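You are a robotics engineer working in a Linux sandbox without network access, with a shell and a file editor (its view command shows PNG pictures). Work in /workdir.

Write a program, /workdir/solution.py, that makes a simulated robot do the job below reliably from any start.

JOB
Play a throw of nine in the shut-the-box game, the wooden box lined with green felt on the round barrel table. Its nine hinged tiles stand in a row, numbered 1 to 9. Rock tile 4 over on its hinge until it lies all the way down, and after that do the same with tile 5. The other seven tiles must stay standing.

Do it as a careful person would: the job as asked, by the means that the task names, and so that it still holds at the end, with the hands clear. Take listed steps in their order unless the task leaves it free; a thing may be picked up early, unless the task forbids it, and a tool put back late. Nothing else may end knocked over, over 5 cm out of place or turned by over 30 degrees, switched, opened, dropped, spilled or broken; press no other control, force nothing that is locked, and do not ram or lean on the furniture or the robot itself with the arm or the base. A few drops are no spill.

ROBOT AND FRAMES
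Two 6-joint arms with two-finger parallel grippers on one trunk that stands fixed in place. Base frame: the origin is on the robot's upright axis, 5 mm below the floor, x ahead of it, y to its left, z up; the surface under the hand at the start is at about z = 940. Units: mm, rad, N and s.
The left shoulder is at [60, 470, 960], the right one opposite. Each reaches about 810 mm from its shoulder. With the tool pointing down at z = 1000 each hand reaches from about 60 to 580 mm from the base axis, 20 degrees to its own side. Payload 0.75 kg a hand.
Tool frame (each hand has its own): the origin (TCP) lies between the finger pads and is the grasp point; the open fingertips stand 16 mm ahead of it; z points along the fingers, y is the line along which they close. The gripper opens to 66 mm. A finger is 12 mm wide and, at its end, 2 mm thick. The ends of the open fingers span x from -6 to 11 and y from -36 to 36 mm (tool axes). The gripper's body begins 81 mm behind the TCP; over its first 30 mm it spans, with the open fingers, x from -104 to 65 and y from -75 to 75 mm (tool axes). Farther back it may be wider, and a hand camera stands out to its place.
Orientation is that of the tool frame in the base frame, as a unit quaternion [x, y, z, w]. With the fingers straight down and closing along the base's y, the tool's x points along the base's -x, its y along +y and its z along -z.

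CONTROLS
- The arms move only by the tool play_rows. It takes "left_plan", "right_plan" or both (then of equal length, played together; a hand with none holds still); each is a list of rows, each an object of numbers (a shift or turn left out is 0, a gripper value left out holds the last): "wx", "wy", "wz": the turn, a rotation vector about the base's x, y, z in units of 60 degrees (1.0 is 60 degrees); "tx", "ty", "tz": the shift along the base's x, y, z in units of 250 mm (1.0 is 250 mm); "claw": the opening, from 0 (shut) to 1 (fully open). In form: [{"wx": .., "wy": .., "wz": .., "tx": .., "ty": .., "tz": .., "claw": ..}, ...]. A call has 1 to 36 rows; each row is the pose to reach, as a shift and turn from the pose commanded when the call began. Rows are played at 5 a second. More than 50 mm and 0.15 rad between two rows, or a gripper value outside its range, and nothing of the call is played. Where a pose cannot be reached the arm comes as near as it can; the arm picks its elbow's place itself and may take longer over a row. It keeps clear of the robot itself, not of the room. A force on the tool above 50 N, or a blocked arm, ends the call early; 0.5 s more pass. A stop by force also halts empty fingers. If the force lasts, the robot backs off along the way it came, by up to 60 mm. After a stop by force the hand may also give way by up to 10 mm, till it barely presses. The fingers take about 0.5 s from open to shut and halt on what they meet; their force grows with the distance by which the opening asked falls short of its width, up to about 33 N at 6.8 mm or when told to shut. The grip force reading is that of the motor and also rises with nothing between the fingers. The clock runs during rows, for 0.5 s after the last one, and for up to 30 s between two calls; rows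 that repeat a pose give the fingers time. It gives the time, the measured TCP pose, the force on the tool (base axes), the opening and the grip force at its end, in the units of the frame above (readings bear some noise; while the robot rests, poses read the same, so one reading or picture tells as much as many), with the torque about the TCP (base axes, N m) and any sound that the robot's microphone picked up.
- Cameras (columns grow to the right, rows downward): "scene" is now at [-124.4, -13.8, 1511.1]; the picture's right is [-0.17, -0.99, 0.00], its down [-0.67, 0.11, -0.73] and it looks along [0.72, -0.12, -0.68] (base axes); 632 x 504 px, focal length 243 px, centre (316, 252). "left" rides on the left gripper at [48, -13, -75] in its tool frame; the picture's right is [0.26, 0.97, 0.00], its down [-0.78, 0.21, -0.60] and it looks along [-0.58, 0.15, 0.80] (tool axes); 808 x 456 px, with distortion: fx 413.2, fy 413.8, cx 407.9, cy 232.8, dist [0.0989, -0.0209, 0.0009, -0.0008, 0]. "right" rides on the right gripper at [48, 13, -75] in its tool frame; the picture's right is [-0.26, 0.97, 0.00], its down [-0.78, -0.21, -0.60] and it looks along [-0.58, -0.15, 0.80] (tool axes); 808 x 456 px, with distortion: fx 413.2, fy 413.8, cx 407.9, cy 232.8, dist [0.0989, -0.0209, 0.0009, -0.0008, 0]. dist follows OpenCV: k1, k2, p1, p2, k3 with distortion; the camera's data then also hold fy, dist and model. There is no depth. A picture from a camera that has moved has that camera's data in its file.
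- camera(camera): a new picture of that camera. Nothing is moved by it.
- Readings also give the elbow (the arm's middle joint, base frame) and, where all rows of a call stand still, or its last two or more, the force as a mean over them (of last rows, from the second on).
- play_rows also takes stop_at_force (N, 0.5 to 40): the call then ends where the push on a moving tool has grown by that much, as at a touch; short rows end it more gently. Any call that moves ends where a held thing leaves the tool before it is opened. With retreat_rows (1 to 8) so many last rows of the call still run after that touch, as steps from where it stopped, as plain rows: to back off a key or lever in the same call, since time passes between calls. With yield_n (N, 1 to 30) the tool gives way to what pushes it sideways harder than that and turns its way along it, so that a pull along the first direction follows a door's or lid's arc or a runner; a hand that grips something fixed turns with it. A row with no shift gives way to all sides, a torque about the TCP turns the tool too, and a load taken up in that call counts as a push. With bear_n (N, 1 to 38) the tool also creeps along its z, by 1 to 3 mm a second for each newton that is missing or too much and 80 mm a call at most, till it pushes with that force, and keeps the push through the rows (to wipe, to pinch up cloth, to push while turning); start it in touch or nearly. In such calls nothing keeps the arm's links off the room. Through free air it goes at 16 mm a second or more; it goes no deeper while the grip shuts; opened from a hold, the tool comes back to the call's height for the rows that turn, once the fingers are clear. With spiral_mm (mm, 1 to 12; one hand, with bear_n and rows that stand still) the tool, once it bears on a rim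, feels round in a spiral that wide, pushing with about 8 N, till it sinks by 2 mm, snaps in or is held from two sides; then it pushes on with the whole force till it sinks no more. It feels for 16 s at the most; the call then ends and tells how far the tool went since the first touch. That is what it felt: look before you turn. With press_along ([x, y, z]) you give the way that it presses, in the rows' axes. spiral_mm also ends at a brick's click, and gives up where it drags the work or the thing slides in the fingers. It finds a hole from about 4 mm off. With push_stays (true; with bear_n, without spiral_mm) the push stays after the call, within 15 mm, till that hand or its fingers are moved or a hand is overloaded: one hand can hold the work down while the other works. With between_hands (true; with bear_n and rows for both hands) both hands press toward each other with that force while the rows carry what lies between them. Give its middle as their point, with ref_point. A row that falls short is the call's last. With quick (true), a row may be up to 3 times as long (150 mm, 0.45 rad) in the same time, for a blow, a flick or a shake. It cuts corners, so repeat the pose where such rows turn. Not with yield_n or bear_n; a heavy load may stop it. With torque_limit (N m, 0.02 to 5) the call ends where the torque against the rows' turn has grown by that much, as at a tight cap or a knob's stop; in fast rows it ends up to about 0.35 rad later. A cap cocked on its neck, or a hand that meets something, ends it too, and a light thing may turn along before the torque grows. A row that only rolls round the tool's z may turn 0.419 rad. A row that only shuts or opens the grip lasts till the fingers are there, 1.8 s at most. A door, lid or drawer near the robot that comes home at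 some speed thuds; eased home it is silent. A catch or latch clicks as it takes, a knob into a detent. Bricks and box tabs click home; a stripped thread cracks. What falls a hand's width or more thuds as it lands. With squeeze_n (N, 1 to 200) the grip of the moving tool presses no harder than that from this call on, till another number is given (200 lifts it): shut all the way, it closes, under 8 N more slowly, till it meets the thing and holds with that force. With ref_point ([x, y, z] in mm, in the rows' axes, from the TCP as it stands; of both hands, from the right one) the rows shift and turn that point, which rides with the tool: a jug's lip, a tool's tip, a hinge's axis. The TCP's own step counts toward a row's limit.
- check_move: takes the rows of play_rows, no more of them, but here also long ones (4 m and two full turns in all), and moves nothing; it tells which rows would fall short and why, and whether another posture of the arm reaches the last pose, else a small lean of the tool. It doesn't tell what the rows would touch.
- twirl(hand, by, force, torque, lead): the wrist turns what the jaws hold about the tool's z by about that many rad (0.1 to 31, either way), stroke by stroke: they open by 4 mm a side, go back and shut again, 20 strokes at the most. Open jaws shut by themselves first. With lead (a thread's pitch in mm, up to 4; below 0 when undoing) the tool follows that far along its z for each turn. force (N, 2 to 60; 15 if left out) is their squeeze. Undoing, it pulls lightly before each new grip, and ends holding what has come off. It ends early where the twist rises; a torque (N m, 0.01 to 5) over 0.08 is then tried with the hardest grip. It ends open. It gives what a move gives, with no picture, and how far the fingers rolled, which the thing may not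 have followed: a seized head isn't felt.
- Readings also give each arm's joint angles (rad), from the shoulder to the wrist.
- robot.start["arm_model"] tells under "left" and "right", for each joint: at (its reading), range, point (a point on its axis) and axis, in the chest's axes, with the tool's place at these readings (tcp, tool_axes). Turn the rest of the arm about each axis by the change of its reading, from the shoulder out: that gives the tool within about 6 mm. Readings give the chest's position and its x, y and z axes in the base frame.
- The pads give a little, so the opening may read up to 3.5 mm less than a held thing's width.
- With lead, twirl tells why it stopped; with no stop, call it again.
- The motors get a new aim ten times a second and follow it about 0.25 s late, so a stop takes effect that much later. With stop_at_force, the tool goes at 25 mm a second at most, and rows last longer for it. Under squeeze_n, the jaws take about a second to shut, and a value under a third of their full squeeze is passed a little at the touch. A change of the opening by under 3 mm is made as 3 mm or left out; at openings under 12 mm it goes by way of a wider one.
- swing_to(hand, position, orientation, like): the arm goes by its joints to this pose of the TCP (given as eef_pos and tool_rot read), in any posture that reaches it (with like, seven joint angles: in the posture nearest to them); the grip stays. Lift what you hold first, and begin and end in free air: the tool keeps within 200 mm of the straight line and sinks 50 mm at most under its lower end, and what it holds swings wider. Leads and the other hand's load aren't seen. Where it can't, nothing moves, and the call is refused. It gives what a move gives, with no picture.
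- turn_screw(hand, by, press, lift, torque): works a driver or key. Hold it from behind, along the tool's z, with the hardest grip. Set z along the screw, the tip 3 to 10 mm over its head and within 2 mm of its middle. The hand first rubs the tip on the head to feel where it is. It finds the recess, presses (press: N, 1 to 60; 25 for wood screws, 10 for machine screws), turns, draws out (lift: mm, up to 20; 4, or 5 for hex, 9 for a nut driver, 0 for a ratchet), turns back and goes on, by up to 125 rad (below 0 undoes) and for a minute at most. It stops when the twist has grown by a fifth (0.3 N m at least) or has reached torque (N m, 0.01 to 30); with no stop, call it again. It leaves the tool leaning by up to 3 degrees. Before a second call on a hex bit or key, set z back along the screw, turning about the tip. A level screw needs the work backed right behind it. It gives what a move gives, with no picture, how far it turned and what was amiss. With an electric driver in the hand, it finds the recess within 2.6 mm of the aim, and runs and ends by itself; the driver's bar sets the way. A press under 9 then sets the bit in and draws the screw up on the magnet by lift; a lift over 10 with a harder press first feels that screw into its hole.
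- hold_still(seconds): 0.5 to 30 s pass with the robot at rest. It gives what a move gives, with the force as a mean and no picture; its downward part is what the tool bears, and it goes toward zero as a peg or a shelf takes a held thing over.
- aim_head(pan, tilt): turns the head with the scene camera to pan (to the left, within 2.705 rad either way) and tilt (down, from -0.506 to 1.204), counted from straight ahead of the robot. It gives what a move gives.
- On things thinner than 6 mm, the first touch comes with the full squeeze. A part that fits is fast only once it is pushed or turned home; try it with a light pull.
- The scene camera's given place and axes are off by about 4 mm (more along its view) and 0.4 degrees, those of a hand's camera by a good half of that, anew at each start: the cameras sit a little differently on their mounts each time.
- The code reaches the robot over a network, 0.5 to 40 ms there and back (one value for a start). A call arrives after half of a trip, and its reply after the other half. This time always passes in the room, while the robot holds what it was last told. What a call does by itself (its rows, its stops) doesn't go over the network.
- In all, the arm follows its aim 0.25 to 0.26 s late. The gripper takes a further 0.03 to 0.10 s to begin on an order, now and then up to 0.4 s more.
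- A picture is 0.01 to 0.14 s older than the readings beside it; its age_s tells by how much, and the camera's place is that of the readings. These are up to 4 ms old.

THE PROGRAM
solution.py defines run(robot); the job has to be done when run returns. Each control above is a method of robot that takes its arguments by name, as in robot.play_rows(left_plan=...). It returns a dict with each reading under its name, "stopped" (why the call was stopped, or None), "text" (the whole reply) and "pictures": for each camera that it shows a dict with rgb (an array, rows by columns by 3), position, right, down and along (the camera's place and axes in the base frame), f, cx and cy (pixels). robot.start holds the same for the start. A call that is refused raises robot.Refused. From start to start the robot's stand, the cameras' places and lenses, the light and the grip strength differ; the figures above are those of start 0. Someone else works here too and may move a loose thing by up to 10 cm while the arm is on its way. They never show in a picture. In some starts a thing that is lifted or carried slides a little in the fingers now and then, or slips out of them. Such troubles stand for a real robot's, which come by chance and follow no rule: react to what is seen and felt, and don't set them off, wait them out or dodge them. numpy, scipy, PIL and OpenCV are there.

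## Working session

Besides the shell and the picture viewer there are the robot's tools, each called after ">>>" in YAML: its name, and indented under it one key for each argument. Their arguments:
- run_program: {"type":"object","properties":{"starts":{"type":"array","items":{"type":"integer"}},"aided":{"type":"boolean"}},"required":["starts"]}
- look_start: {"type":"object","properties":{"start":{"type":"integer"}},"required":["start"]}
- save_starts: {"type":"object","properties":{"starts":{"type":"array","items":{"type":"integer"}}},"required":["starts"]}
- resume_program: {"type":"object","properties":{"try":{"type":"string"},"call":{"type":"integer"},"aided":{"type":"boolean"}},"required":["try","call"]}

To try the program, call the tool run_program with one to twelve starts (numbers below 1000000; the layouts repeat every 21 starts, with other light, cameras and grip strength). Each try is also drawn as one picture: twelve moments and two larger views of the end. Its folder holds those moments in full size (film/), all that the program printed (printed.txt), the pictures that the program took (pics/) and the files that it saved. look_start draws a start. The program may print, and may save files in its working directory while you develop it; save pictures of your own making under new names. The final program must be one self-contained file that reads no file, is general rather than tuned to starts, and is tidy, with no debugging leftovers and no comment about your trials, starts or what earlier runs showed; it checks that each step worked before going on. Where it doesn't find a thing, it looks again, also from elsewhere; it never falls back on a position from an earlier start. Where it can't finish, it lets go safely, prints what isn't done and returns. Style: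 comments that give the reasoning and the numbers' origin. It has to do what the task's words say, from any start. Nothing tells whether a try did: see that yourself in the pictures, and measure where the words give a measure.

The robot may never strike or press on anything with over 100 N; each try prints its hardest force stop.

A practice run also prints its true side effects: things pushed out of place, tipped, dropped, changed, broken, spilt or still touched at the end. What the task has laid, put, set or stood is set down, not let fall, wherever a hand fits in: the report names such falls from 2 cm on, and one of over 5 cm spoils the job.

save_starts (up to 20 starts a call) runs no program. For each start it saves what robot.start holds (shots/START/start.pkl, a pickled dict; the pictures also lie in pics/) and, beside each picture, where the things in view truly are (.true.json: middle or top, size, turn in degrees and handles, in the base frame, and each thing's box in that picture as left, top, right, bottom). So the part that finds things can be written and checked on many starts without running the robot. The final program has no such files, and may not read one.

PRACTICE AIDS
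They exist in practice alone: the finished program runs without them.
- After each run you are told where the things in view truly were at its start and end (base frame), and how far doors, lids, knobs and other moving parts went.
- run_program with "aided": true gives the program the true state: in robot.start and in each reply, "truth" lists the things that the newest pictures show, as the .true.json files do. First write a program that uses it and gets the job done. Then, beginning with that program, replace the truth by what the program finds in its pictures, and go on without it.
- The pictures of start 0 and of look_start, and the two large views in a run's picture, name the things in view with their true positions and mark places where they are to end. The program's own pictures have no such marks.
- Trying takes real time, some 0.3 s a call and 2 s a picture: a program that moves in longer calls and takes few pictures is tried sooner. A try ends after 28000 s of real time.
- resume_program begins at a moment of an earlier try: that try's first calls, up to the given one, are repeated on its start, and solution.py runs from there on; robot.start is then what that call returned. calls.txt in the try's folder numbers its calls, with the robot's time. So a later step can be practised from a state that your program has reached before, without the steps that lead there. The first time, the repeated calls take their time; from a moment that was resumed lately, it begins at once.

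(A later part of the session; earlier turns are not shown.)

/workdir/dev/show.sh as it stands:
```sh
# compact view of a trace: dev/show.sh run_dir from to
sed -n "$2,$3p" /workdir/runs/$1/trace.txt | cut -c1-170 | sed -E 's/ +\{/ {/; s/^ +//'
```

View /workdir/runs/015_start18/film.png

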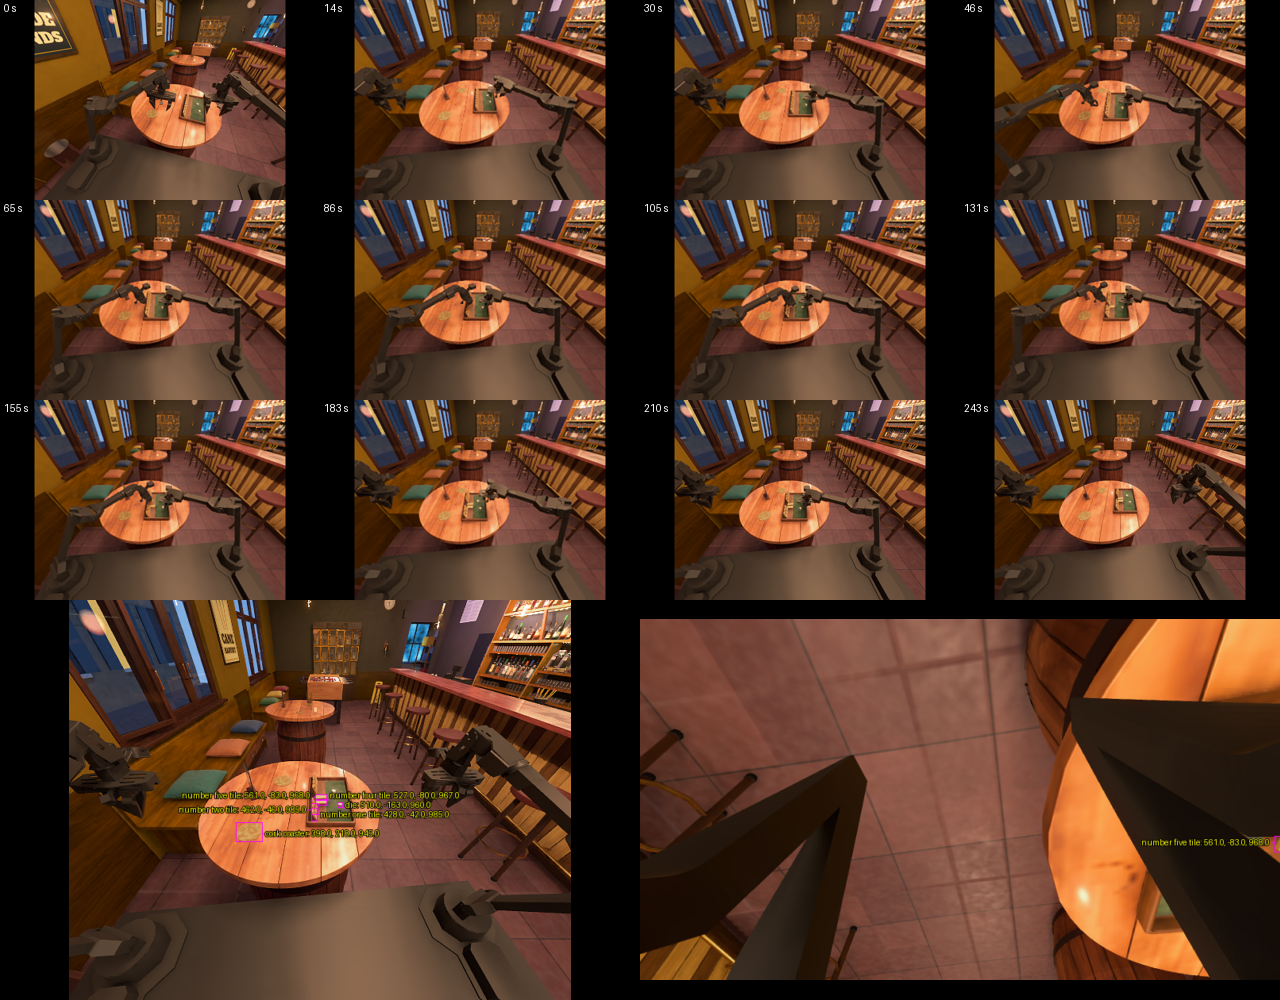

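```bash
cd /workdir; f(){ sh dev/show.sh $1 $2 $3 | grep -v LOOK | sed -E 's/4: 105.0, //; s/ OK ev[0-9]+//; s/ \{\} / /; s/ 959 / /' | cut -c1-150; echo; }; f 015_start18 52 104;  f 015_start18 128 152; sed -n 88,92p runs/015_start18/calls.txt | cut -c1-150; for d in runs/01[45]*; do echo $d $(grep -m1 "LOOK.* r " $d/trace.txt | grep -o 'doff[^]]*]') $(grep -m2 "LOOK.* l " $d/trace.txt | grep -o 'doff[^]]*]'); done
```

```text
45 l d[-0 -4 -0] tip[-33.0 87.1 51.2] F[-16 16 -6] | r d[0 0 0] F[-20 -18 22] {}(490 -40 y-5)
47 l d[-0 -4 0] tip[-31.7 86.7 51.7] F[-19 21 -6] | r d[0 0 0] F[-18 -15 24] {}(491 -41 y-5)
48 l d[-3 -5 -0] tip[-31.7 86.5 52.1] F[-18 24 -5] | r d[-1 1 0] F[-16 -17 24] {}(492 -41 y-5)
50 l d[-3 -4 -0] tip[-32.6 86.9 51.8] F[-7 16 1] | r d[-1 1 0] F[-7 -5 31] {}(493 -42 y-5)
51 l d[-3 -4 -0] tip[-32.9 86.6 51.5] F[-15 25 -2] | r d[-1 1 0] F[-13 -13 27] {}(493 -42 y-5)
53 l d[-3 -4 -0] tip[-31.7 85.2 51.9] F[2 14 6] | r d[-1 1 0] F[-11 -15 27] {4: 1.3}(494 -43 y-5)
54 l d[-3 -5 -0] tip[-32.9 86.3 51.9] F[-10 26 -0] | r d[-2 2 0] F[-1 -4 32] {4: 1.3}(494 -43 y-5)
56 l d[-3 -5 -0] tip[-32.9 81.3 53.6] F[-14 29 -3] | r d[-2 2 0] F[6 3 40] {4: 7.7}(494 -43 y-5)
57 l d[-0 -4 2] tip[-33.1 76.8 54.6] F[-13 30 -4] | r d[-1 1 -0] F[-4 -7 34] {4: 13.2}(494 -43 y-5)
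59 l d[-0 -4 -1] tip[-33.5 75.3 55.2] F[-9 26 2] | r d[-1 1 -0] F[-2 -7 33] {4: 16.3}(494 -43 y-5)
60 l d[-0 -4 -1] tip[-33.4 70.3 55.8] F[-12 30 -1] | r d[-1 1 -0] F[-11 -18 25] {4: 23.1}(494 -43 y-5)
62 l d[0 -4 -4] tip[-32.9 63.1 54.4] F[-14 30 -0] | r d[-1 1 -0] F[4 -4 34] {4: 34.2}(494 -43 y-5)
63 l d[1 -3 -5] tip[-32.0 62.0 49.9] F[-12 30 2] | r d[-1 1 -0] F[7 -3 36] {4: 38.1}(494 -43 y-5)
65 l d[-1 -4 1] tip[-29.4 58.2 52.2] F[-13 31 -0] | r d[-1 1 -0] F[5 -8 34] {4: 42.3}(494 -43 y-5)
66 l d[-2 -3 -1] tip[-29.4 56.5 51.8] F[-12 29 -1] | r d[-1 1 -0] F[8 -6 34] {4: 45.3}(494 -43 y-5)
68 l d[-2 -4 0] tip[-30.0 54.1 51.7] F[-11 31 -1] | r d[-1 1 -0] F[5 -9 32] {4: 48.9}(494 -43 y-5)
69 l d[-2 -3 -0] tip[-30.1 53.1 51.0] F[-9 31 -0] | r d[-1 1 -0] F[10 -5 35] {4: 50.8}(494 -43 y-5)
71 l d[-4 -4 -2] tip[-29.9 51.2 51.1] F[8 13 10] | r d[-2 2 0] F[18 2 37] {4: 54.6}(494 -43 y-5)
72 l d[-1 -3 -0] tip[-30.0 48.5 49.5] F[-9 33 -2] | r d[-1 1 -0] F[11 -6 33] {4: 59.4}(494 -43 y-5)
74 l d[-1 -3 -3] tip[-30.4 44.7 47.2] F[-11 33 -1] | r d[-0 0 -0] F[8 -10 30] {4: 65.7}(494 -43 y-5)
75 l d[-1 -4 -2] tip[-33.3 38.1 46.0] F[-8 30 -0] | r d[-1 0 -0] F[-3 -22 20] {4: 72.4}(492 -45 y-5)
77 l d[1 -2 -5] tip[-31.7 36.0 43.1] F[-11 32 3] | r d[0 -0 -0] F[10 -4 34] {4: 75.6}(492 -45 y-5)
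78 l d[0 -2 -4] tip[-31.0 35.3 42.2] F[-9 31 6] | r d[-0 0 -0] F[9 -5 36] {4: 77.2}(492 -45 y-5)
80 l d[-1 -2 -3] tip[-32.0 26.3 41.4] F[6 12 14] | r d[-0 1 -0] F[6 -10 34] {4: 85.8}(492 -45 y-5)
81 l d[2 3 -6] tip[-31.7 25.4 39.8] F[-0 17 10] | r d[0 -0 -0] F[0 -14 32] {4: 88.2}(492 -44 y-5)
83 l d[0 1 -5] tip[-31.9 25.0 39.0] F[-4 20 10] | r d[-0 0 -0] F[-3 -18 29] {4: 90.4}(492 -44 y-5)
84 l d[0 1 -5] tip[-33.2 24.6 36.5] F[-5 20 9] | r d[-0 0 -0] F[-5 -26 23] {4: 94.7}(491 -44 y-5)
86 l d[2 3 -5] tip[-33.7 22.7 29.4] F[7 6 14] | r d[1 -1 -0] F[-4 -20 23] {4: 105.0}(489 -42 y-5)
87 l d[1 3 -5] tip[-32.3 21.6 29.3] F[19 -9 25] | r d[0 -0 -0] F[-10 -27 19] {4: 105.0}(489 -42 y-5)
89 l d[-0 2 -8] tip[-32.4 21.8 29.4] F[2 8 18] | r d[-0 0 0] F[-10 -27 20] {4: 105.0}(489 -42 y-5)
90 l d[-0 2 -8] tip[-32.4 21.7 29.5] F[8 -1 23] | r d[-0 0 0] F[4 -11 28] {4: 105.0}(489 -42 y-5)
92 l d[20 4 46] tip[-32.2 21.3 29.8] F[-18 20 -6] | r d[21 -21 37] F[2 6 10] {4: 105.0}(489 -42 y-5)
93 l d[-2 3 69] tip[-30.9 19.9 70.2] F[1 0 -9] {4: 105.0}(489 -42 y-5)
94 l d[-2 3 29] tip[-31.3 21.2 99.1] F[0 -0 -6] {4: 105.0}(489 -42 y-5)
== survey left
95 l d[4 133 1] tip[-40.5 154.7 112.1] F[15 -13 4] {4: 105.0}(489 -42 y-5)
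96 l d[-1 -0 -12] tip[-43.3 157.3 104.7] F[13 -9 5] {4: 105.0}(489 -42 y-5)

118 l d[-3 -5 -0] tip[0.1 85.1 52.5] F[-19 22 -5] | r d[-1 1 0] F[-19 -17 23] {4: 105.0}(491 -43 y-5)
120 l d[-3 -5 -0] tip[-0.9 85.8 52.6] F[-14 20 -1] | r d[-1 1 0] F[-20 -21 20] {4: 105.0}(492 -43 y-5)
121 l d[-3 -5 -0] tip[-0.8 85.6 52.7] F[-18 25 -4] | r d[-1 1 0] F[-12 -14 26] {4: 105.0}(492 -43 y-5)
123 l d[-3 -5 -0] tip[0.6 84.8 52.6] F[-16 27 -3] | r d[-1 1 0] F[-5 -6 31] {5: 0.2}(494 -45 y-5)
124 l d[-3 -5 -0] tip[-0.6 84.5 53.0] F[-15 28 -3] | r d[-1 1 0] F[3 2 40] {5: 2.0}(494 -45 y-5)
126 l d[-0 -3 2] tip[-1.2 82.7 54.0] F[-13 28 -3] | r d[-1 1 -0] F[-11 -13 32] {5: 4.3}(495 -45 y-5)
127 l d[-0 -4 2] tip[-1.4 78.5 55.2] F[-17 31 -5] | r d[-1 1 -0] F[-9 -14 28] {5: 10.1}(495 -45 y-5)
129 l d[-1 -4 -0] tip[-1.5 75.5 55.2] F[-15 31 -3] | r d[-1 1 -0] F[-8 -13 28] {5: 14.9}(495 -45 y-5)
130 l d[-0 -4 -2] tip[-1.4 72.1 55.9] F[-10 28 0] | r d[-1 1 -0] F[-13 -22 21] {5: 19.1}(495 -46 y-5)
132 l d[-0 -4 -2] tip[-1.1 68.8 56.2] F[-13 29 0] | r d[-1 1 0] F[-2 -10 28] {5: 24.2}(495 -46 y-5)
133 l d[-0 -4 -2] tip[-1.0 62.9 55.8] F[-14 30 -1] | r d[-1 1 0] F[1 -10 30] {5: 32.6}(495 -46 y-5)
135 l d[1 -4 -4] tip[0.3 59.4 52.8] F[-15 30 -2] | r d[-1 1 -0] F[2 -10 29] {5: 39.0}(495 -46 y-5)
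136 l d[-1 -3 -2] tip[2.9 57.9 52.7] F[-15 30 0] | r d[-1 1 -0] F[1 -13 27] {5: 41.5}(495 -46 y-5)
138 l d[-4 -3 0] tip[2.4 53.7 51.9] F[14 8 13] | r d[-1 1 -0] F[10 -1 38] {5: 47.7}(495 -46 y-5)
139 l d[-2 -3 -1] tip[2.2 53.5 51.8] F[-11 31 -0] | r d[-1 1 -0] F[9 -4 35] {5: 48.1}(495 -46 y-5)
141 l d[-5 -4 -2] tip[1.8 53.1 52.1] F[7 16 10] | r d[-2 2 0] F[14 -1 38] {5: 48.8}(495 -46 y-5)
142 l d[-5 -4 -2] tip[1.9 52.3 51.8] F[6 20 9] | r d[-2 2 0] F[11 -5 36] {5: 50.1}(495 -46 y-5)

88 98.5 s camera
89 100.7 s play_rows
90 101.9 s play_rows
91 101.9 s camera
92 104.6 s play_rows
runs/014_start0 doff[10.8 -4.1 -4.6] doff[7.6 1.5 -7.2] doff[-0.5 -1.9 1.2]
runs/014_start16 doff[2.8 -3.1 -3.2] doff[-1.3 -1.5 -0.3] doff[0.4 -0.1 2.0]
runs/014_start5 doff[-19.8 4.4 5.5] doff[-17.2 10.0 9.4] doff[-0.9 -1.2 1.0]
runs/014_start7 doff[9.3 5.1 -5.2] doff[8.3 -0.2 -4.2] doff[-0.2 -2.9 -3.4]
runs/015_start0 doff[9.1 -5.1 -4.5] doff[8.2 1.2 -5.4] doff[0.0 -1.4 -0.5]
runs/015_start13 doff[-25.7 -5.4 11.9] doff[-13.2 -13.1 13.2] doff[-4.1 -2.1 -1.2]
runs/015_start14 doff[5.7 -11.4 2.5] doff[4.5 -0.9 9.0] doff[-0.3 -1.5 -1.6]
runs/015_start18 doff[20.4 3.8 -7.4] doff[21.1 3.5 -8.3] doff[-1.1 -1.1 -1.1]
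runs/015_start5 doff[-20.0 4.5 5.4] doff[-16.5 9.2 10.9] doff[-2.0 -1.4 -0.9]
runs/015_start7 doff[9.2 5.6 -5.2] doff[8.4 -2.2 -8.3] doff[-0.4 -1.6 -1.5]
```

```bash
cd /workdir; cat src/c_game.py
```

```text
# ---------------------------------------------------------------------------
# The job
# ---------------------------------------------------------------------------
THROW = (4, 5)
ANGLE_DOUBT = 3.5   # degrees by which a tile's measured angle may be off

# Tips (base frame) that leave the head a free view and are well above the table.
PARKED = {"left": np.array([270.0, 400.0, 1140.0]), "right": np.array([270.0, -400.0, 1140.0])}
HEAD_VIEWS = [(-0.1, 0.68), (0.3, 0.8), (-0.5, 0.8)]   # pan and tilt: ahead, left, right
# A hand camera's views, each as tip (box frame), heading and tilt: of the whole row, so
# that no tile is taken for its neighbour, and into the gap that tiles 4 and 5 leave.
RIGHT_ROW_VIEWS = [([-145, -15, 115], 36, 30), ([-120, -55, 135], 45, 32)]
LEFT_ROW_VIEWS = [([-120, 160, 105], -52, 28), ([-135, 140, 115], -42, 30)]
LEFT_GAP_VIEWS = [([-42, 155, 100], -55, 33), ([-70, 140, 110], -50, 28)]
# How far a hand may be off (degrees, mm) after a long move, a short one, and a mere step.
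WIDE, NARROW, TIGHT = [3] * 3 + [12] * 3, [1.2] * 3 + [4] * 3, [0.4] * 3 + [1.2] * 3
CLEAR_HEIGHT = 90.0   # box frame; the standing tiles are 66 mm high

# The right hand pinches the front wall, if it can in line with tiles 4 and 5.
PINCH_XS, PINCH_Y = [-17.0, -55.0, -95.0, -135.0], WALL_THICK / 2 - BOX_HALF[1]
PINCH_OPENING = 36.0   # 13 mm of play on each side of the wall; more would come near the dice
# Forces (N).  A hinge takes up to about 16 at the tile's top, but the free box slides at 2.
HOLD_DOWN, SEATING_FORCE, FORCE_LIMIT, FORCE_STEP = 20.0, 12.0, 26.0, 2.0

# The left hand points along its own arm.  Its finger then slants over the lower neighbour:
# with these tilts (degrees) and this shift (mm) it clears a standing tile 3 by 6 mm.
STROKE_HEADING = -55.0
STROKE_TILT = {4: 30.0, 5: 35.0}
STROKE_SHIFT = {4: 3.0, 5: 0.0}
STROKE_RADIUS = 38.0   # from the hinge: a long lever, with 7 mm to spare below the tile's top

Path = namedtuple("Path", "angles tips")


def stroke_path(tile):
    """Where the shut fingers' tip goes (box frame) as it rocks the tile, and the tile's angles."""
    end = np.vstack([finger_corners(side, 0, 0) - TIP for side in (-1, 1)])
    end = end @ attitude(STROKE_HEADING, STROKE_TILT[tile]).T
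    angles, tips = np.arange(0, TILE_DOWN + 10, 2), []
    for angle in angles:
        proud = ((end.mean(0) - end) @ tile_block(tile, angle).axes[:, 1]).max()
        tips.append(tile_point(tile, angle, STROKE_RADIUS, TILE_THICK / 2 + proud) - end.mean(0))
    lead_in = [tips[0] + [0, gap, 0] for gap in range(18, 0, -2)]
    tips = np.array(lead_in + tips) + [STROKE_SHIFT[tile], 0, 0]
    # The arc's crest is cut off: a tip that is on its way up rides over the tile's top.
    tips[:, 2] = np.minimum(tips[:, 2], tips[0, 2] + 2)
    return Path(np.r_[np.zeros(len(lead_in)), angles], tips)


def push_direction(angle):
    """Square to the tile (box frame), 10 degrees ahead of its turn, and never upward."""
    return turn([np.radians(np.clip(angle + 10 - TILE_LEAN, 0, 90)), 0, 0]) @ [0, -1, 0]


def settled(angle):
    """A tile that measures next to one of its stops rests on it."""
    return next((stop for stop in (0.0, TILE_DOWN) if abs(angle - stop) <= ANGLE_DOUBT), angle)


def beyond(error, play):
    """The part of an error that exceeds the play allowed."""
    return error * (1 - play / max(np.linalg.norm(error), play))


class Game:
    def __init__(self, robot):
        self.robot = robot
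        self.left, self.right = Arm(robot, "left"), Arm(robot, "right")
        self.angles = dict.fromkeys(TILES, 0.0)   # a tile being moved is left out
        self.box = None                           # its pose now
        self.home = None                          # its pose when it was first taken hold of
        self.pinch_xs = list(PINCH_XS)
        self.holding = False

    def to_base(self, point):
        return self.box.place + self.box.axes @ np.asarray(point, float)

    def tip_of(self, arm):
        return self.box.axes.T @ (arm.tip - self.box.place)

    def undone(self):
        return [tile for tile in THROW if self.angles.get(tile) != TILE_DOWN]

    def out_of_place(self):
        if self.home is None:
            return False
        change = change_between(self.box, self.home)
        return np.linalg.norm(change[:2]) > 20 or abs(change[5]) > np.radians(12)

    # ----- seeing -----

    def locate(self):
        """Finds the box with the head's camera, to about 5 mm."""
        for pan, tilt in HEAD_VIEWS:
            self.robot.aim_head(pan=pan, tilt=tilt)
            picture = Picture(self.robot.camera(camera="scene")["pictures"]["scene"])
            box, fit = find_box(picture, self.angles)
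            if fit.share > CHANCE + 0.1:
                self.box = box
                return
        raise Trouble("the game is not in view")

    def look(self, arm, spread, measure=()):
        """Finds where a hand truly is against the box, and those tiles' angles."""
        picture = arm.picture()
        picture.mask_fingers(arm.mount, arm.width)
        search = Search(picture, lambda eye: box_edges(self.angles, eye),
                        seen_from(self.box, arm.camera_pose()), self.tip_of(arm), spread)
        fit = search.best(20000 if spread is WIDE else 4000)
        if fit.share < CHANCE + 0.2 or fit.evidence < 30:
            return False
        arm.correct(Pose(self.box.axes @ fit.pose.axes, self.to_base(fit.pose.place)))
        found = {tile: measure_tile(picture, fit.pose, self.angles, tile) for tile in measure}
        self.angles.update({tile: settled(angle) for tile, angle in found.items() if angle is not None})
        return None not in found.values()

    def survey(self, arm, views, measure=()):
        """Looks from one view after the other, till one shows the box and those tiles."""
        for point, heading, least_tilt in views:
            tip = self.to_base(point)
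            attitudes = [self.box.axes @ attitude(heading, tilt) for tilt in range(least_tilt, 65)]
            arm.move(tip, arm.reaching(tip, attitudes), within=12)
            arm.grip(OPEN_WIDTH)
            if arm.mount is None:
                arm.calibrate(arm.picture())
            if arm.mount is not None and self.look(arm, WIDE, measure):
                return
        raise Trouble(f"the {arm.side} hand's camera does not make out the game")

    def approach(self, arm, point, axes, within):
        """Goes to a point near the box and checks that the box is still where it was."""
        arm.move(self.to_base(point), axes, within)
        if not (self.look(arm, NARROW) or self.look(arm, WIDE)):
            raise Trouble(f"the {arm.side} hand has lost sight of the game")

    # ----- the right hand: holding and sliding the box -----

    def choose_pinch(self):
        """The best place on the wall and steepest attitude that reach the box, also at home."""
        for x in self.pinch_xs:
            for tilt in range(25, 51):   # beyond 50 degrees the camera comes near the wall
                if all(self.right.overreach(box.place + box.axes @ [x, PINCH_Y, 40],
                                            box.axes @ attitude(0, tilt)) <= 0
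                       for box in (self.box, self.home or self.box)):
                    return x, self.box.axes @ attitude(0, tilt)
        raise Trouble("the game is out of reach")

    def hold(self):
        """Pinches the front wall, 15 mm deep."""
        arm, (x, axes) = self.right, self.choose_pinch()
        self.approach(arm, [x - 40, PINCH_Y, 85], axes, within=8)
        self.approach(arm, [x - 15, PINCH_Y, 50], axes, within=4)
        arm.grip(PINCH_OPENING)
        try:
            arm.move(self.to_base([x, PINCH_Y, WALL_HIGH - 15]), axes, within=2.5)
            self.holding = True
            arm.grip(0)
            self.check_pinch()
        except Trouble:
            self.pinch_xs.sort(key=lambda other: other == x)   # a die may lie there: try it last
            raise
        self.locate()
        self.home = self.home or self.box

    def check_pinch(self):
        if abs(self.right.width - WALL_THICK) > 4:
            raise Trouble("the right hand does not have the front wall")

    def drive_holding(self, changes):
        """Drives the arms; the box goes where the right hand goes."""
        start = self.right.tip
        try:
            drive(self.robot, changes)
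        finally:
            self.box = Pose(self.box.axes, self.box.place + (self.right.tip - start) * LEVEL)

    def slide(self, goal):
        """Slides the held box over the table to that pose, 20 mm at a time."""
        arm, start = self.right, self.box
        shift, rotation = change_between(start, goal).reshape(2, 3) * [LEVEL, UP]
        travel = np.linalg.norm(shift) + BOX_HALF[0] * np.linalg.norm(rotation)
        if travel < 6:
            return
        hand = seen_from(start, Pose(arm.axes, arm.tip))
        arm.mark_unloaded()
        for share in [*np.linspace(0, 1, 2 + int(travel / 20))[1:], 1, 1]:
            axes = turn(share * rotation) @ start.axes
            tip = start.place + share * shift + axes @ hand.place
            # A command that lies 20 mm low makes sure that the box is never lifted.
            weight = arm.lean(-UP * (arm.strain[2] > -20))
            self.drive_holding({arm: arm.lack(tip, axes @ hand.axes) + weight})
        self.drive_holding({arm: -arm.strain})
        self.check_pinch()
        if np.linalg.norm(arm.tip - tip) > 12:
            raise Trouble("the game did not slide along")

    def bring_within_reach(self, tile):
        """Slides the box toward the left shoulder, as far as that tile's stroke needs."""
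        arm, axes = self.left, self.box.axes @ attitude(STROKE_HEADING, STROKE_TILT[tile])
        tips = [self.to_base(tip) for tip in stroke_path(tile).tips]
        toward, shift = (arm.shoulder - tips[-1]) * LEVEL, np.zeros(3)
        while max(arm.overreach(tip + shift, axes) for tip in tips) > 0:
            shift += 2 * toward / np.linalg.norm(toward)
        self.slide(Pose(self.box.axes, self.box.place + shift))

    def stay(self, held):
        """What keeps the right hand near its pose.  Within 4 mm the table's friction does."""
        tip = self.right.tip
        return self.right.lack(tip + beyond((held.place - tip) * LEVEL, 4), held.axes)

    def press_box_down(self):
        """Pressed onto the table, the box neither jumps nor swivels about the pinch."""
        arm = self.right
        held = Pose(arm.axes, arm.tip)
        arm.mark_unloaded()
        for _ in range(4):
            self.drive_holding({arm: self.stay(held) + arm.lean(-UP * HOLD_DOWN / 4)})

    # ----- the left hand: rocking a tile -----

    def push_along(self, path, axes):
        """Follows the path in short steps, pushing harder only while the tip is held up.

        It ends when more force no longer moves a lying tile.  Both arms are wound up like
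        springs meanwhile, so it also ends after any slip, rather than steer back under load.
        """
        arm, holder = self.left, self.right
        held = Pose(holder.axes, holder.tip)
        force, push, stalls, blind_steps = 0.0, np.zeros(3), 0, 0
        for _ in range(70):
            tip = self.tip_of(arm)
            index = np.linalg.norm(path.tips - tip, axis=1)[:-1].argmin()
            ahead = path.tips[index + 1] - path.tips[index]
            ahead /= np.linalg.norm(ahead)
            aside = path.tips[index] - tip
            aside -= ahead * (aside @ ahead)
            seated = path.angles[index] > TILE_DOWN - 12 and stalls > 2 and force >= SEATING_FORCE
            slipped = np.linalg.norm(aside) > 8 or np.linalg.norm((holder.tip - held.place)[:2]) > 12
            if seated or slipped or force >= FORCE_LIMIT or blind_steps > 5:
                return
            force += FORCE_STEP if stalls else 0
            more = self.box.axes @ push_direction(path.angles[index]) * force - push
            push += more
            goal = self.to_base(tip + beyond(aside, 2) + ahead * (2 if stalls else 4))
            # The right hand leans against half of the push; friction bears the rest.
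            self.drive_holding({arm: arm.lack(goal, axes) + arm.lean(more),
                                holder: self.stay(held) - holder.lean(more * LEVEL / 2)})
            stalls = 0 if (self.tip_of(arm) - tip) @ ahead > 1.2 else stalls + 1
            # The load bends the arm by millimetres, so look again after every other step.
            blind_steps = 0 if blind_steps and self.look(arm, TIGHT) else blind_steps + 1

    def stroke(self, tile):
        """Comes down behind the tile, pushes it over and lifts the hand clear again."""
        arm, path = self.left, stroke_path(tile)
        axes = self.box.axes @ attitude(STROKE_HEADING, STROKE_TILT[tile])
        self.approach(arm, path.tips[0] + [-40, 55, 40], axes, within=10)
        arm.grip(0)
        self.approach(arm, path.tips[0] + [-14, 22, 10], axes, within=5)
        self.press_box_down()
        self.approach(arm, path.tips[0], axes, within=3)
        self.angles.pop(tile, None)
        arm.mark_unloaded()
        self.push_along(path, axes)
        # Both arms ease off together, or one would shove the box against the other.
        self.drive_holding({each: -each.strain for each in (self.left, self.right)})
        arm.lift(self.box.place[2] + CLEAR_HEIGHT)

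    def lay_down(self, tile):
        for _ in range(4):
            self.check_pinch()
            self.bring_within_reach(tile)
            self.stroke(tile)
            self.survey(self.left, LEFT_GAP_VIEWS, [tile])
            if tile not in self.undone():
                return
        raise Trouble(f"tile {tile} stopped at {self.angles[tile]:.0f} degrees")

    # ----- the whole -----

    def park(self, arm):
        if arm is self.right and self.holding:
            arm.grip(PINCH_OPENING)
            self.holding = False
        if self.box is not None:
            arm.lift(self.box.place[2] + CLEAR_HEIGHT)
        if np.linalg.norm(arm.tip - PARKED[arm.side]) > 50:
            arm.move(PARKED[arm.side], attitude(0, 0), within=40)
        arm.forget_correction()

    def advance(self, playing):
        """Looks afresh and does what is left.  Tells whether that look found nothing left."""
        self.park(self.left)
        self.park(self.right)
        self.locate()
        self.survey(self.right, RIGHT_ROW_VIEWS, TILES)
        tiles = self.undone() if playing else []
        if not tiles and not self.out_of_place():
            return True
        self.hold()
        if tiles:
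            self.bring_within_reach(tiles[0])
            self.locate()
            self.survey(self.left, LEFT_ROW_VIEWS)
            for tile in tiles:
                self.lay_down(tile)
            self.park(self.left)
            self.locate()
        self.slide(self.home)
        return False

    def shortcomings(self):
        found = [f"tile {tile} does not lie all the way down" for tile in self.undone()]
        found += [f"tile {tile} does not stand" for tile, angle in self.angles.items()
                  if tile not in THROW and angle > 2 * ANGLE_DOUBT]
        if self.out_of_place():
            found.append("the game is not back in its place")
        return found


def run(robot):
    game = Game(robot)
    # Up to four goes at the tiles; two more only put the box back and check.
    for playing in [True] * 4 + [False] * 2:
        try:
            if game.advance(playing):
                break
        except (Trouble, robot.Refused) as trouble:
            print(f"Starting over: {trouble}")
    shortcomings = game.shortcomings()
    for arm in (game.left, game.right):
        try:
            game.park(arm)
        except (Trouble, robot.Refused) as trouble:
            shortcomings.append(f"the {arm.side} hand is not clear ({trouble})")
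    print("Not done: " + "; ".join(shortcomings) if shortcomings
          else "Done: tiles 4 and 5 lie down and the others stand.")
```

```bash
cd /workdir; cat src/b_arm.py; cat dev/build.sh; cat dev/show.sh; cat dev/trace.py
```

```text
# ---------------------------------------------------------------------------
# An arm
# ---------------------------------------------------------------------------
SHOULDERS = {"left": np.array([60.0, 470.0, 960.0]), "right": np.array([60.0, -470.0, 960.0])}
WRIST = np.array([0.0, 0.0, -200.0])   # the wrist's centre in the tool frame, from the arm model
# The wrist gets 605 mm from the shoulder, but near that, joint friction reads as a large force.
EASY_REACH = 578.0
SHOULDER_STIFFNESS = 150e3   # N mm/rad: at 770 mm a blocked tip gains 1 N per 4 mm of command
UP, LEVEL = np.array([0.0, 0.0, 1.0]), np.array([1.0, 1.0, 0.0])


class Trouble(Exception):
    """A step did not work out."""


def attitude(heading, tilt):
    """Tool axes with the fingers tilted from straight down toward a heading (degrees).

    The fingers close level, and the camera rides on their low side.
    """
    return turn([0, 0, np.radians(heading)]) @ turn([0, np.pi - np.radians(tilt), 0])


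def change_between(start, end):
    """The shift and turn from one pose to another, as six numbers."""
    return np.r_[end.place - start.place, turn_between(start.axes, end.axes)]


def play(robot, plans):
    """Plays the rows given for each arm together."""
    reply = robot.play_rows(**{arm.side + "_plan": rows for arm, rows in plans.items()})
    for arm in plans:
        arm.take_readings(reply)
    if reply["stopped"]:
        raise Trouble(reply["stopped"])


def drive(robot, changes):
    """Changes each arm's commanded pose by its six numbers."""
    shift, rotation = np.linalg.norm(np.reshape([*changes.values()], (-1, 2, 3)), axis=2).max(0)
    # Rows may be 50 mm and 0.15 rad apart; small moves are near things and go slower.
    count = int(1 + max(shift / 35, rotation / 0.11, min(shift / 8, 4)))
    shares = [*np.arange(1, count + 1) / count, 1.0]
    units = np.repeat([250, np.radians(60)], 3)
    plans = {}
    for arm, change in changes.items():
        arm.ordered = arm.ordered + change
        plans[arm] = [dict(zip(("tx", "ty", "tz", "wx", "wy", "wz"), (share * change / units).tolist()))
                      for share in shares]
    play(robot, plans)


class Arm:
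    """Moves one fingertip in the base frame.

    The readings are off by millimetres and degrees, so pictures keep a
    correction up to date: `offset` for the tip and `twist` for the axes.
    """

    def __init__(self, robot, side):
        self.robot, self.side, self.shoulder = robot, side, SHOULDERS[side]
        self.take_readings(robot.start)
        self.forget_correction()
        self.mark_unloaded()
        picture = Picture(robot.start["pictures"][side])
        self.told_mount, self.mount = seen_from(self.tool, picture.pose), None
        self.calibrate(picture)

    def take_readings(self, reply):
        self.tool = Pose(Rotation.from_quat(reply[self.side + "_tool_rot"]).as_matrix(),
                         np.array(reply[self.side + "_eef_pos"]))
        self.width = reply[self.side + "_grip_width"]

    @property
    def tip(self):
        return self.tool.place + self.tool.axes @ TIP + self.offset

    @property
    def axes(self):
        return self.twist @ self.tool.axes

    # ----- the hand's camera -----

    def picture(self):
        picture = Picture(self.robot.camera(camera=self.side)["pictures"][self.side])
        self.tool = frame_holding(picture.pose, self.told_mount)   # it may have crept on since
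        return picture

    def calibrate(self, picture):
        """Finds how the camera sits on its mount, by the open fingers' outlines."""
        guess = self.told_mount
        fit = Search(picture, lambda eye: finger_edges(OPEN_WIDTH), guess, guess.place,
                     [0.25] * 3 + [2.5] * 3).best(2000)
        if fit.share > 0.6:
            self.mount = fit.pose

    def camera_pose(self):
        return Pose(self.axes @ self.mount.axes, self.tip + self.axes @ (self.mount.place - TIP))

    def correct(self, camera):
        """Takes on the correction by which the camera comes to lie where it was found."""
        true = frame_holding(camera, self.mount)
        self.offset = self.offset + true.place + true.axes @ TIP - self.tip
        self.twist = true.axes @ self.tool.axes.T

    def forget_correction(self):
        self.offset, self.twist = np.zeros(3), np.eye(3)

    # ----- reach -----

    def overreach(self, tip, axes):
        """By how much the wrist would lie beyond its easy reach in that pose."""
        wrist = tip - self.offset + self.twist.T @ axes @ (WRIST - TIP)
        return np.linalg.norm(wrist - self.shoulder) - EASY_REACH

    def reaching(self, tip, attitudes):
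        """The first of these attitudes in which the tip gets there."""
        for axes in attitudes:
            if self.overreach(tip, axes) <= 0:
                return axes
        raise Trouble(f"the {self.side} arm does not reach that far")

    # ----- changes of the command -----

    def lack(self, tip, axes):
        """What the tool still lacks of this pose."""
        axes = self.twist.T @ axes
        return change_between(self.tool, Pose(axes, tip - self.offset - axes @ TIP))

    def swing(self, shift):
        """A turn about the shoulder alone that moves the tip by `shift`, across the arm."""
        out = self.tip - self.shoulder
        rotation = np.cross(out, shift) / (out @ out)
        return np.r_[np.cross(rotation, self.tool.place - self.shoulder), rotation]

    def lean(self, force):
        """What makes a blocked tip push harder by `force`.

        The nearly straight arm is stiff along its length and soft across it.  Without
        this, a push would act along the arm and the tip would skid.
        """
        return self.swing(force * ((self.tip - self.shoulder) ** 2).sum() / SHOULDER_STIFFNESS)

    def mark_unloaded(self):
        self.unloaded, self.ordered = self.tool, np.zeros(6)

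    @property
    def strain(self):
        """How far the command has run ahead of the tool since it was last unloaded."""
        return self.ordered - change_between(self.unloaded, self.tool)

    # ----- moves -----

    def move(self, tip, axes, within=4.0):
        """Brings the tip to its place.

        Joint friction holds the tool up to 30 mm off its command.  Adding each
        remaining error to the command winds that up and never overshoots.
        """
        for _ in range(8):
            drive(self.robot, {self: self.lack(tip, axes)})
            if np.linalg.norm(self.tip - tip) < within:
                return
        if np.linalg.norm(self.tip - tip) > within + 4:
            raise Trouble(f"the {self.side} hand is held up")

    def lift(self, height):
        """Raises the tip to that height by turning the shoulder alone.

        The shoulder has the most friction.  Unless it is already on its way up,
        it lags when the arm draws back, and the tip dips by some 25 mm.
        """
        for _ in range(6):
            if self.tip[2] < height:
                drive(self.robot, {self: self.swing((height + 10 - self.tip[2]) * UP)})
        if self.tip[2] < height:
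            raise Trouble(f"the {self.side} hand is caught")

    def grip(self, width):
        if abs(self.width - width) > 3:
            play(self.robot, {self: [{"claw": width / OPEN_WIDTH}] * 4})
cd /workdir; cat src/a_vision.py src/b_arm.py src/c_game.py > solution.py
[ "$1" = final ] || cat dev/trace.py >> solution.py
python3 -c "import solution" && rm -rf __pycache__
# compact view of a trace: dev/show.sh run_dir from to
sed -n "$2,$3p" /workdir/runs/$1/trace.txt | cut -c1-170 | sed -E 's/ +\{/ {/; s/^ +//'


# ======== development tracing ========
import pickle, time
np.set_printoptions(precision=1, suppress=True, linewidth=200)
_N={'one':1,'two':2,'three':3,'four':4,'five':5,'six':6,'seven':7,'eight':8,'nine':9}
_S={'truth':{},'log':[],'game':None,'box':None,'calls':0}
_F=open('trace.txt','w')
def _pr(*a): print(*a,file=_F,flush=True)
def _truth(r):
    for x in r.get('truth') or []:
        if 'tile' in x['name']: _S['truth'][_N[x['name'].split()[1]]]=x['now']
        if x['name']=='dice game': _S['box']='(%.0f %.0f %.0f y%.0f)'%(*x['centre'],x['yaw'])
def _t(): return str({k:v for k,v in sorted(_S['truth'].items()) if abs(v)>.15})+_S['box'] if _S['box'] else ''
def _v(a,p=1): return '['+' '.join('%.*f'%(p,x) for x in a)+']'
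_play=play
def play(robot,plans):
    try: _play(robot,plans)
    finally:
        r=_S['reply']; g=_S['game']; out=[]
        for a,rows in plans.items():
            d=np.array([rows[-1].get(k,0) for k in('tx','ty','tz')])*250
            if out: out.append('| r d'+_v(d,0)+' F'+_v(r['right_wrist_force'],0))
            else: out.append(a.side[0]+' d'+_v(d,0)+' tip'+_v(g.tip_of(a) if g.box else a.tip)+(' w%.0f'%a.width if 'claw' in rows[0] else '')+' F'+_v(r[a.side+'_wrist_force'],0))
        _pr('  ',_S['calls'],*out,r['stopped'] or '',_t(),*([r['text']] if any(w in r['text'] for w in('clear','short','reach')) else []))
_best=Search.best
def _b(self,n):
    f=_best(self,n); _S['fit']=f; return f
Search.best=_b
_look=Game.look
def _l(self,arm,spread,measure=(),*a,**k):
    o,A=arm.offset.copy(),dict(self.angles); g=seen_from(self.box,arm.camera_pose()); tip=self.tip_of(arm)
    out=_look(self,arm,spread,measure,*a,**k); f=_S['fit']; i=len(_S['log'])
    _pr('LOOK',i,arm.side[0],'OK' if out else 'FAIL','ev%.0f sh%.2f'%(f.evidence,f.share),'doff'+_v(self.box.axes.T@(arm.offset-o)),'tw'+_v(np.degrees(turn_between(np.eye(3),arm.twist)),0),'tip'+_v(self.tip_of(arm)),{n:self.angles.get(n) for n in measure if abs(self.angles.get(n,9))>2},_t())
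    _S['log'].append(dict(side=arm.side,shot=_S['shot'],mount=tuple(arm.mount),width=arm.width,guess=tuple(g),tip=tip,spread=list(spread),angles=A,after=dict(self.angles),truth=dict(_S['truth']),fit=tuple(f.pose),ev=f.evidence,share=f.share,measure=list(measure),ok=out,doff=arm.offset-o))
    return out
Game.look=_l
def _wrap(name):
    f=getattr(Game,name)
    def w(self,*a,**k):
        _pr('==',name,*[getattr(x,'side',getattr(x,'place',x)) for x in a[:1]])
        try: return f(self,*a,**k)
        except Trouble as e: _pr('!! TROUBLE',name,e); raise
    setattr(Game,name,w)
for _n in('survey','hold','slide','stroke','park','stand_up'):
    if hasattr(Game,_n): _wrap(_n)
_init=Game.__init__
def _i(self,robot): _S['game']=self; _init(self,robot)
Game.__init__=_i
_cal=Arm.calibrate
def _c(self,p):
    _cal(self,p); _pr('CAL',self.side,'sh%.2f'%_S['fit'].share,_S['fit'].pose.place-self.told_mount.place)
Arm.calibrate=_c
_fb=find_box
def find_box(p,a):
    b,f=_fb(p,a); _pr('FIND',b.place,np.degrees(np.arctan2(b.axes[1,0],b.axes[0,0])).round(1),'ev%.0f sh%.2f'%(f.evidence,f.share),_t()); return b,f
class _Proxy:
    def __init__(s,r): s._r=r
    def __getattr__(s,k): return getattr(s._r,k)
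    def aim_head(s,**k): _S['calls']+=1; return s._r.aim_head(**k)
    def play_rows(s,**k):
        r=s._r.play_rows(**k); _S['calls']+=1; _truth(r); _S['reply']=r; return r
    def camera(s,camera):
        r=s._r.camera(camera=camera); _truth(r); _S['calls']+=1; _S['shot']=dict({k:v for k,v in r['pictures'][camera].items() if k!='rgb'},n=_S['calls']); return r
_run=run
def run(robot):
    _truth(robot.start)
    try: _run(_Proxy(robot))
    finally: pickle.dump(_S['log'],open('log.pkl','wb'))
```

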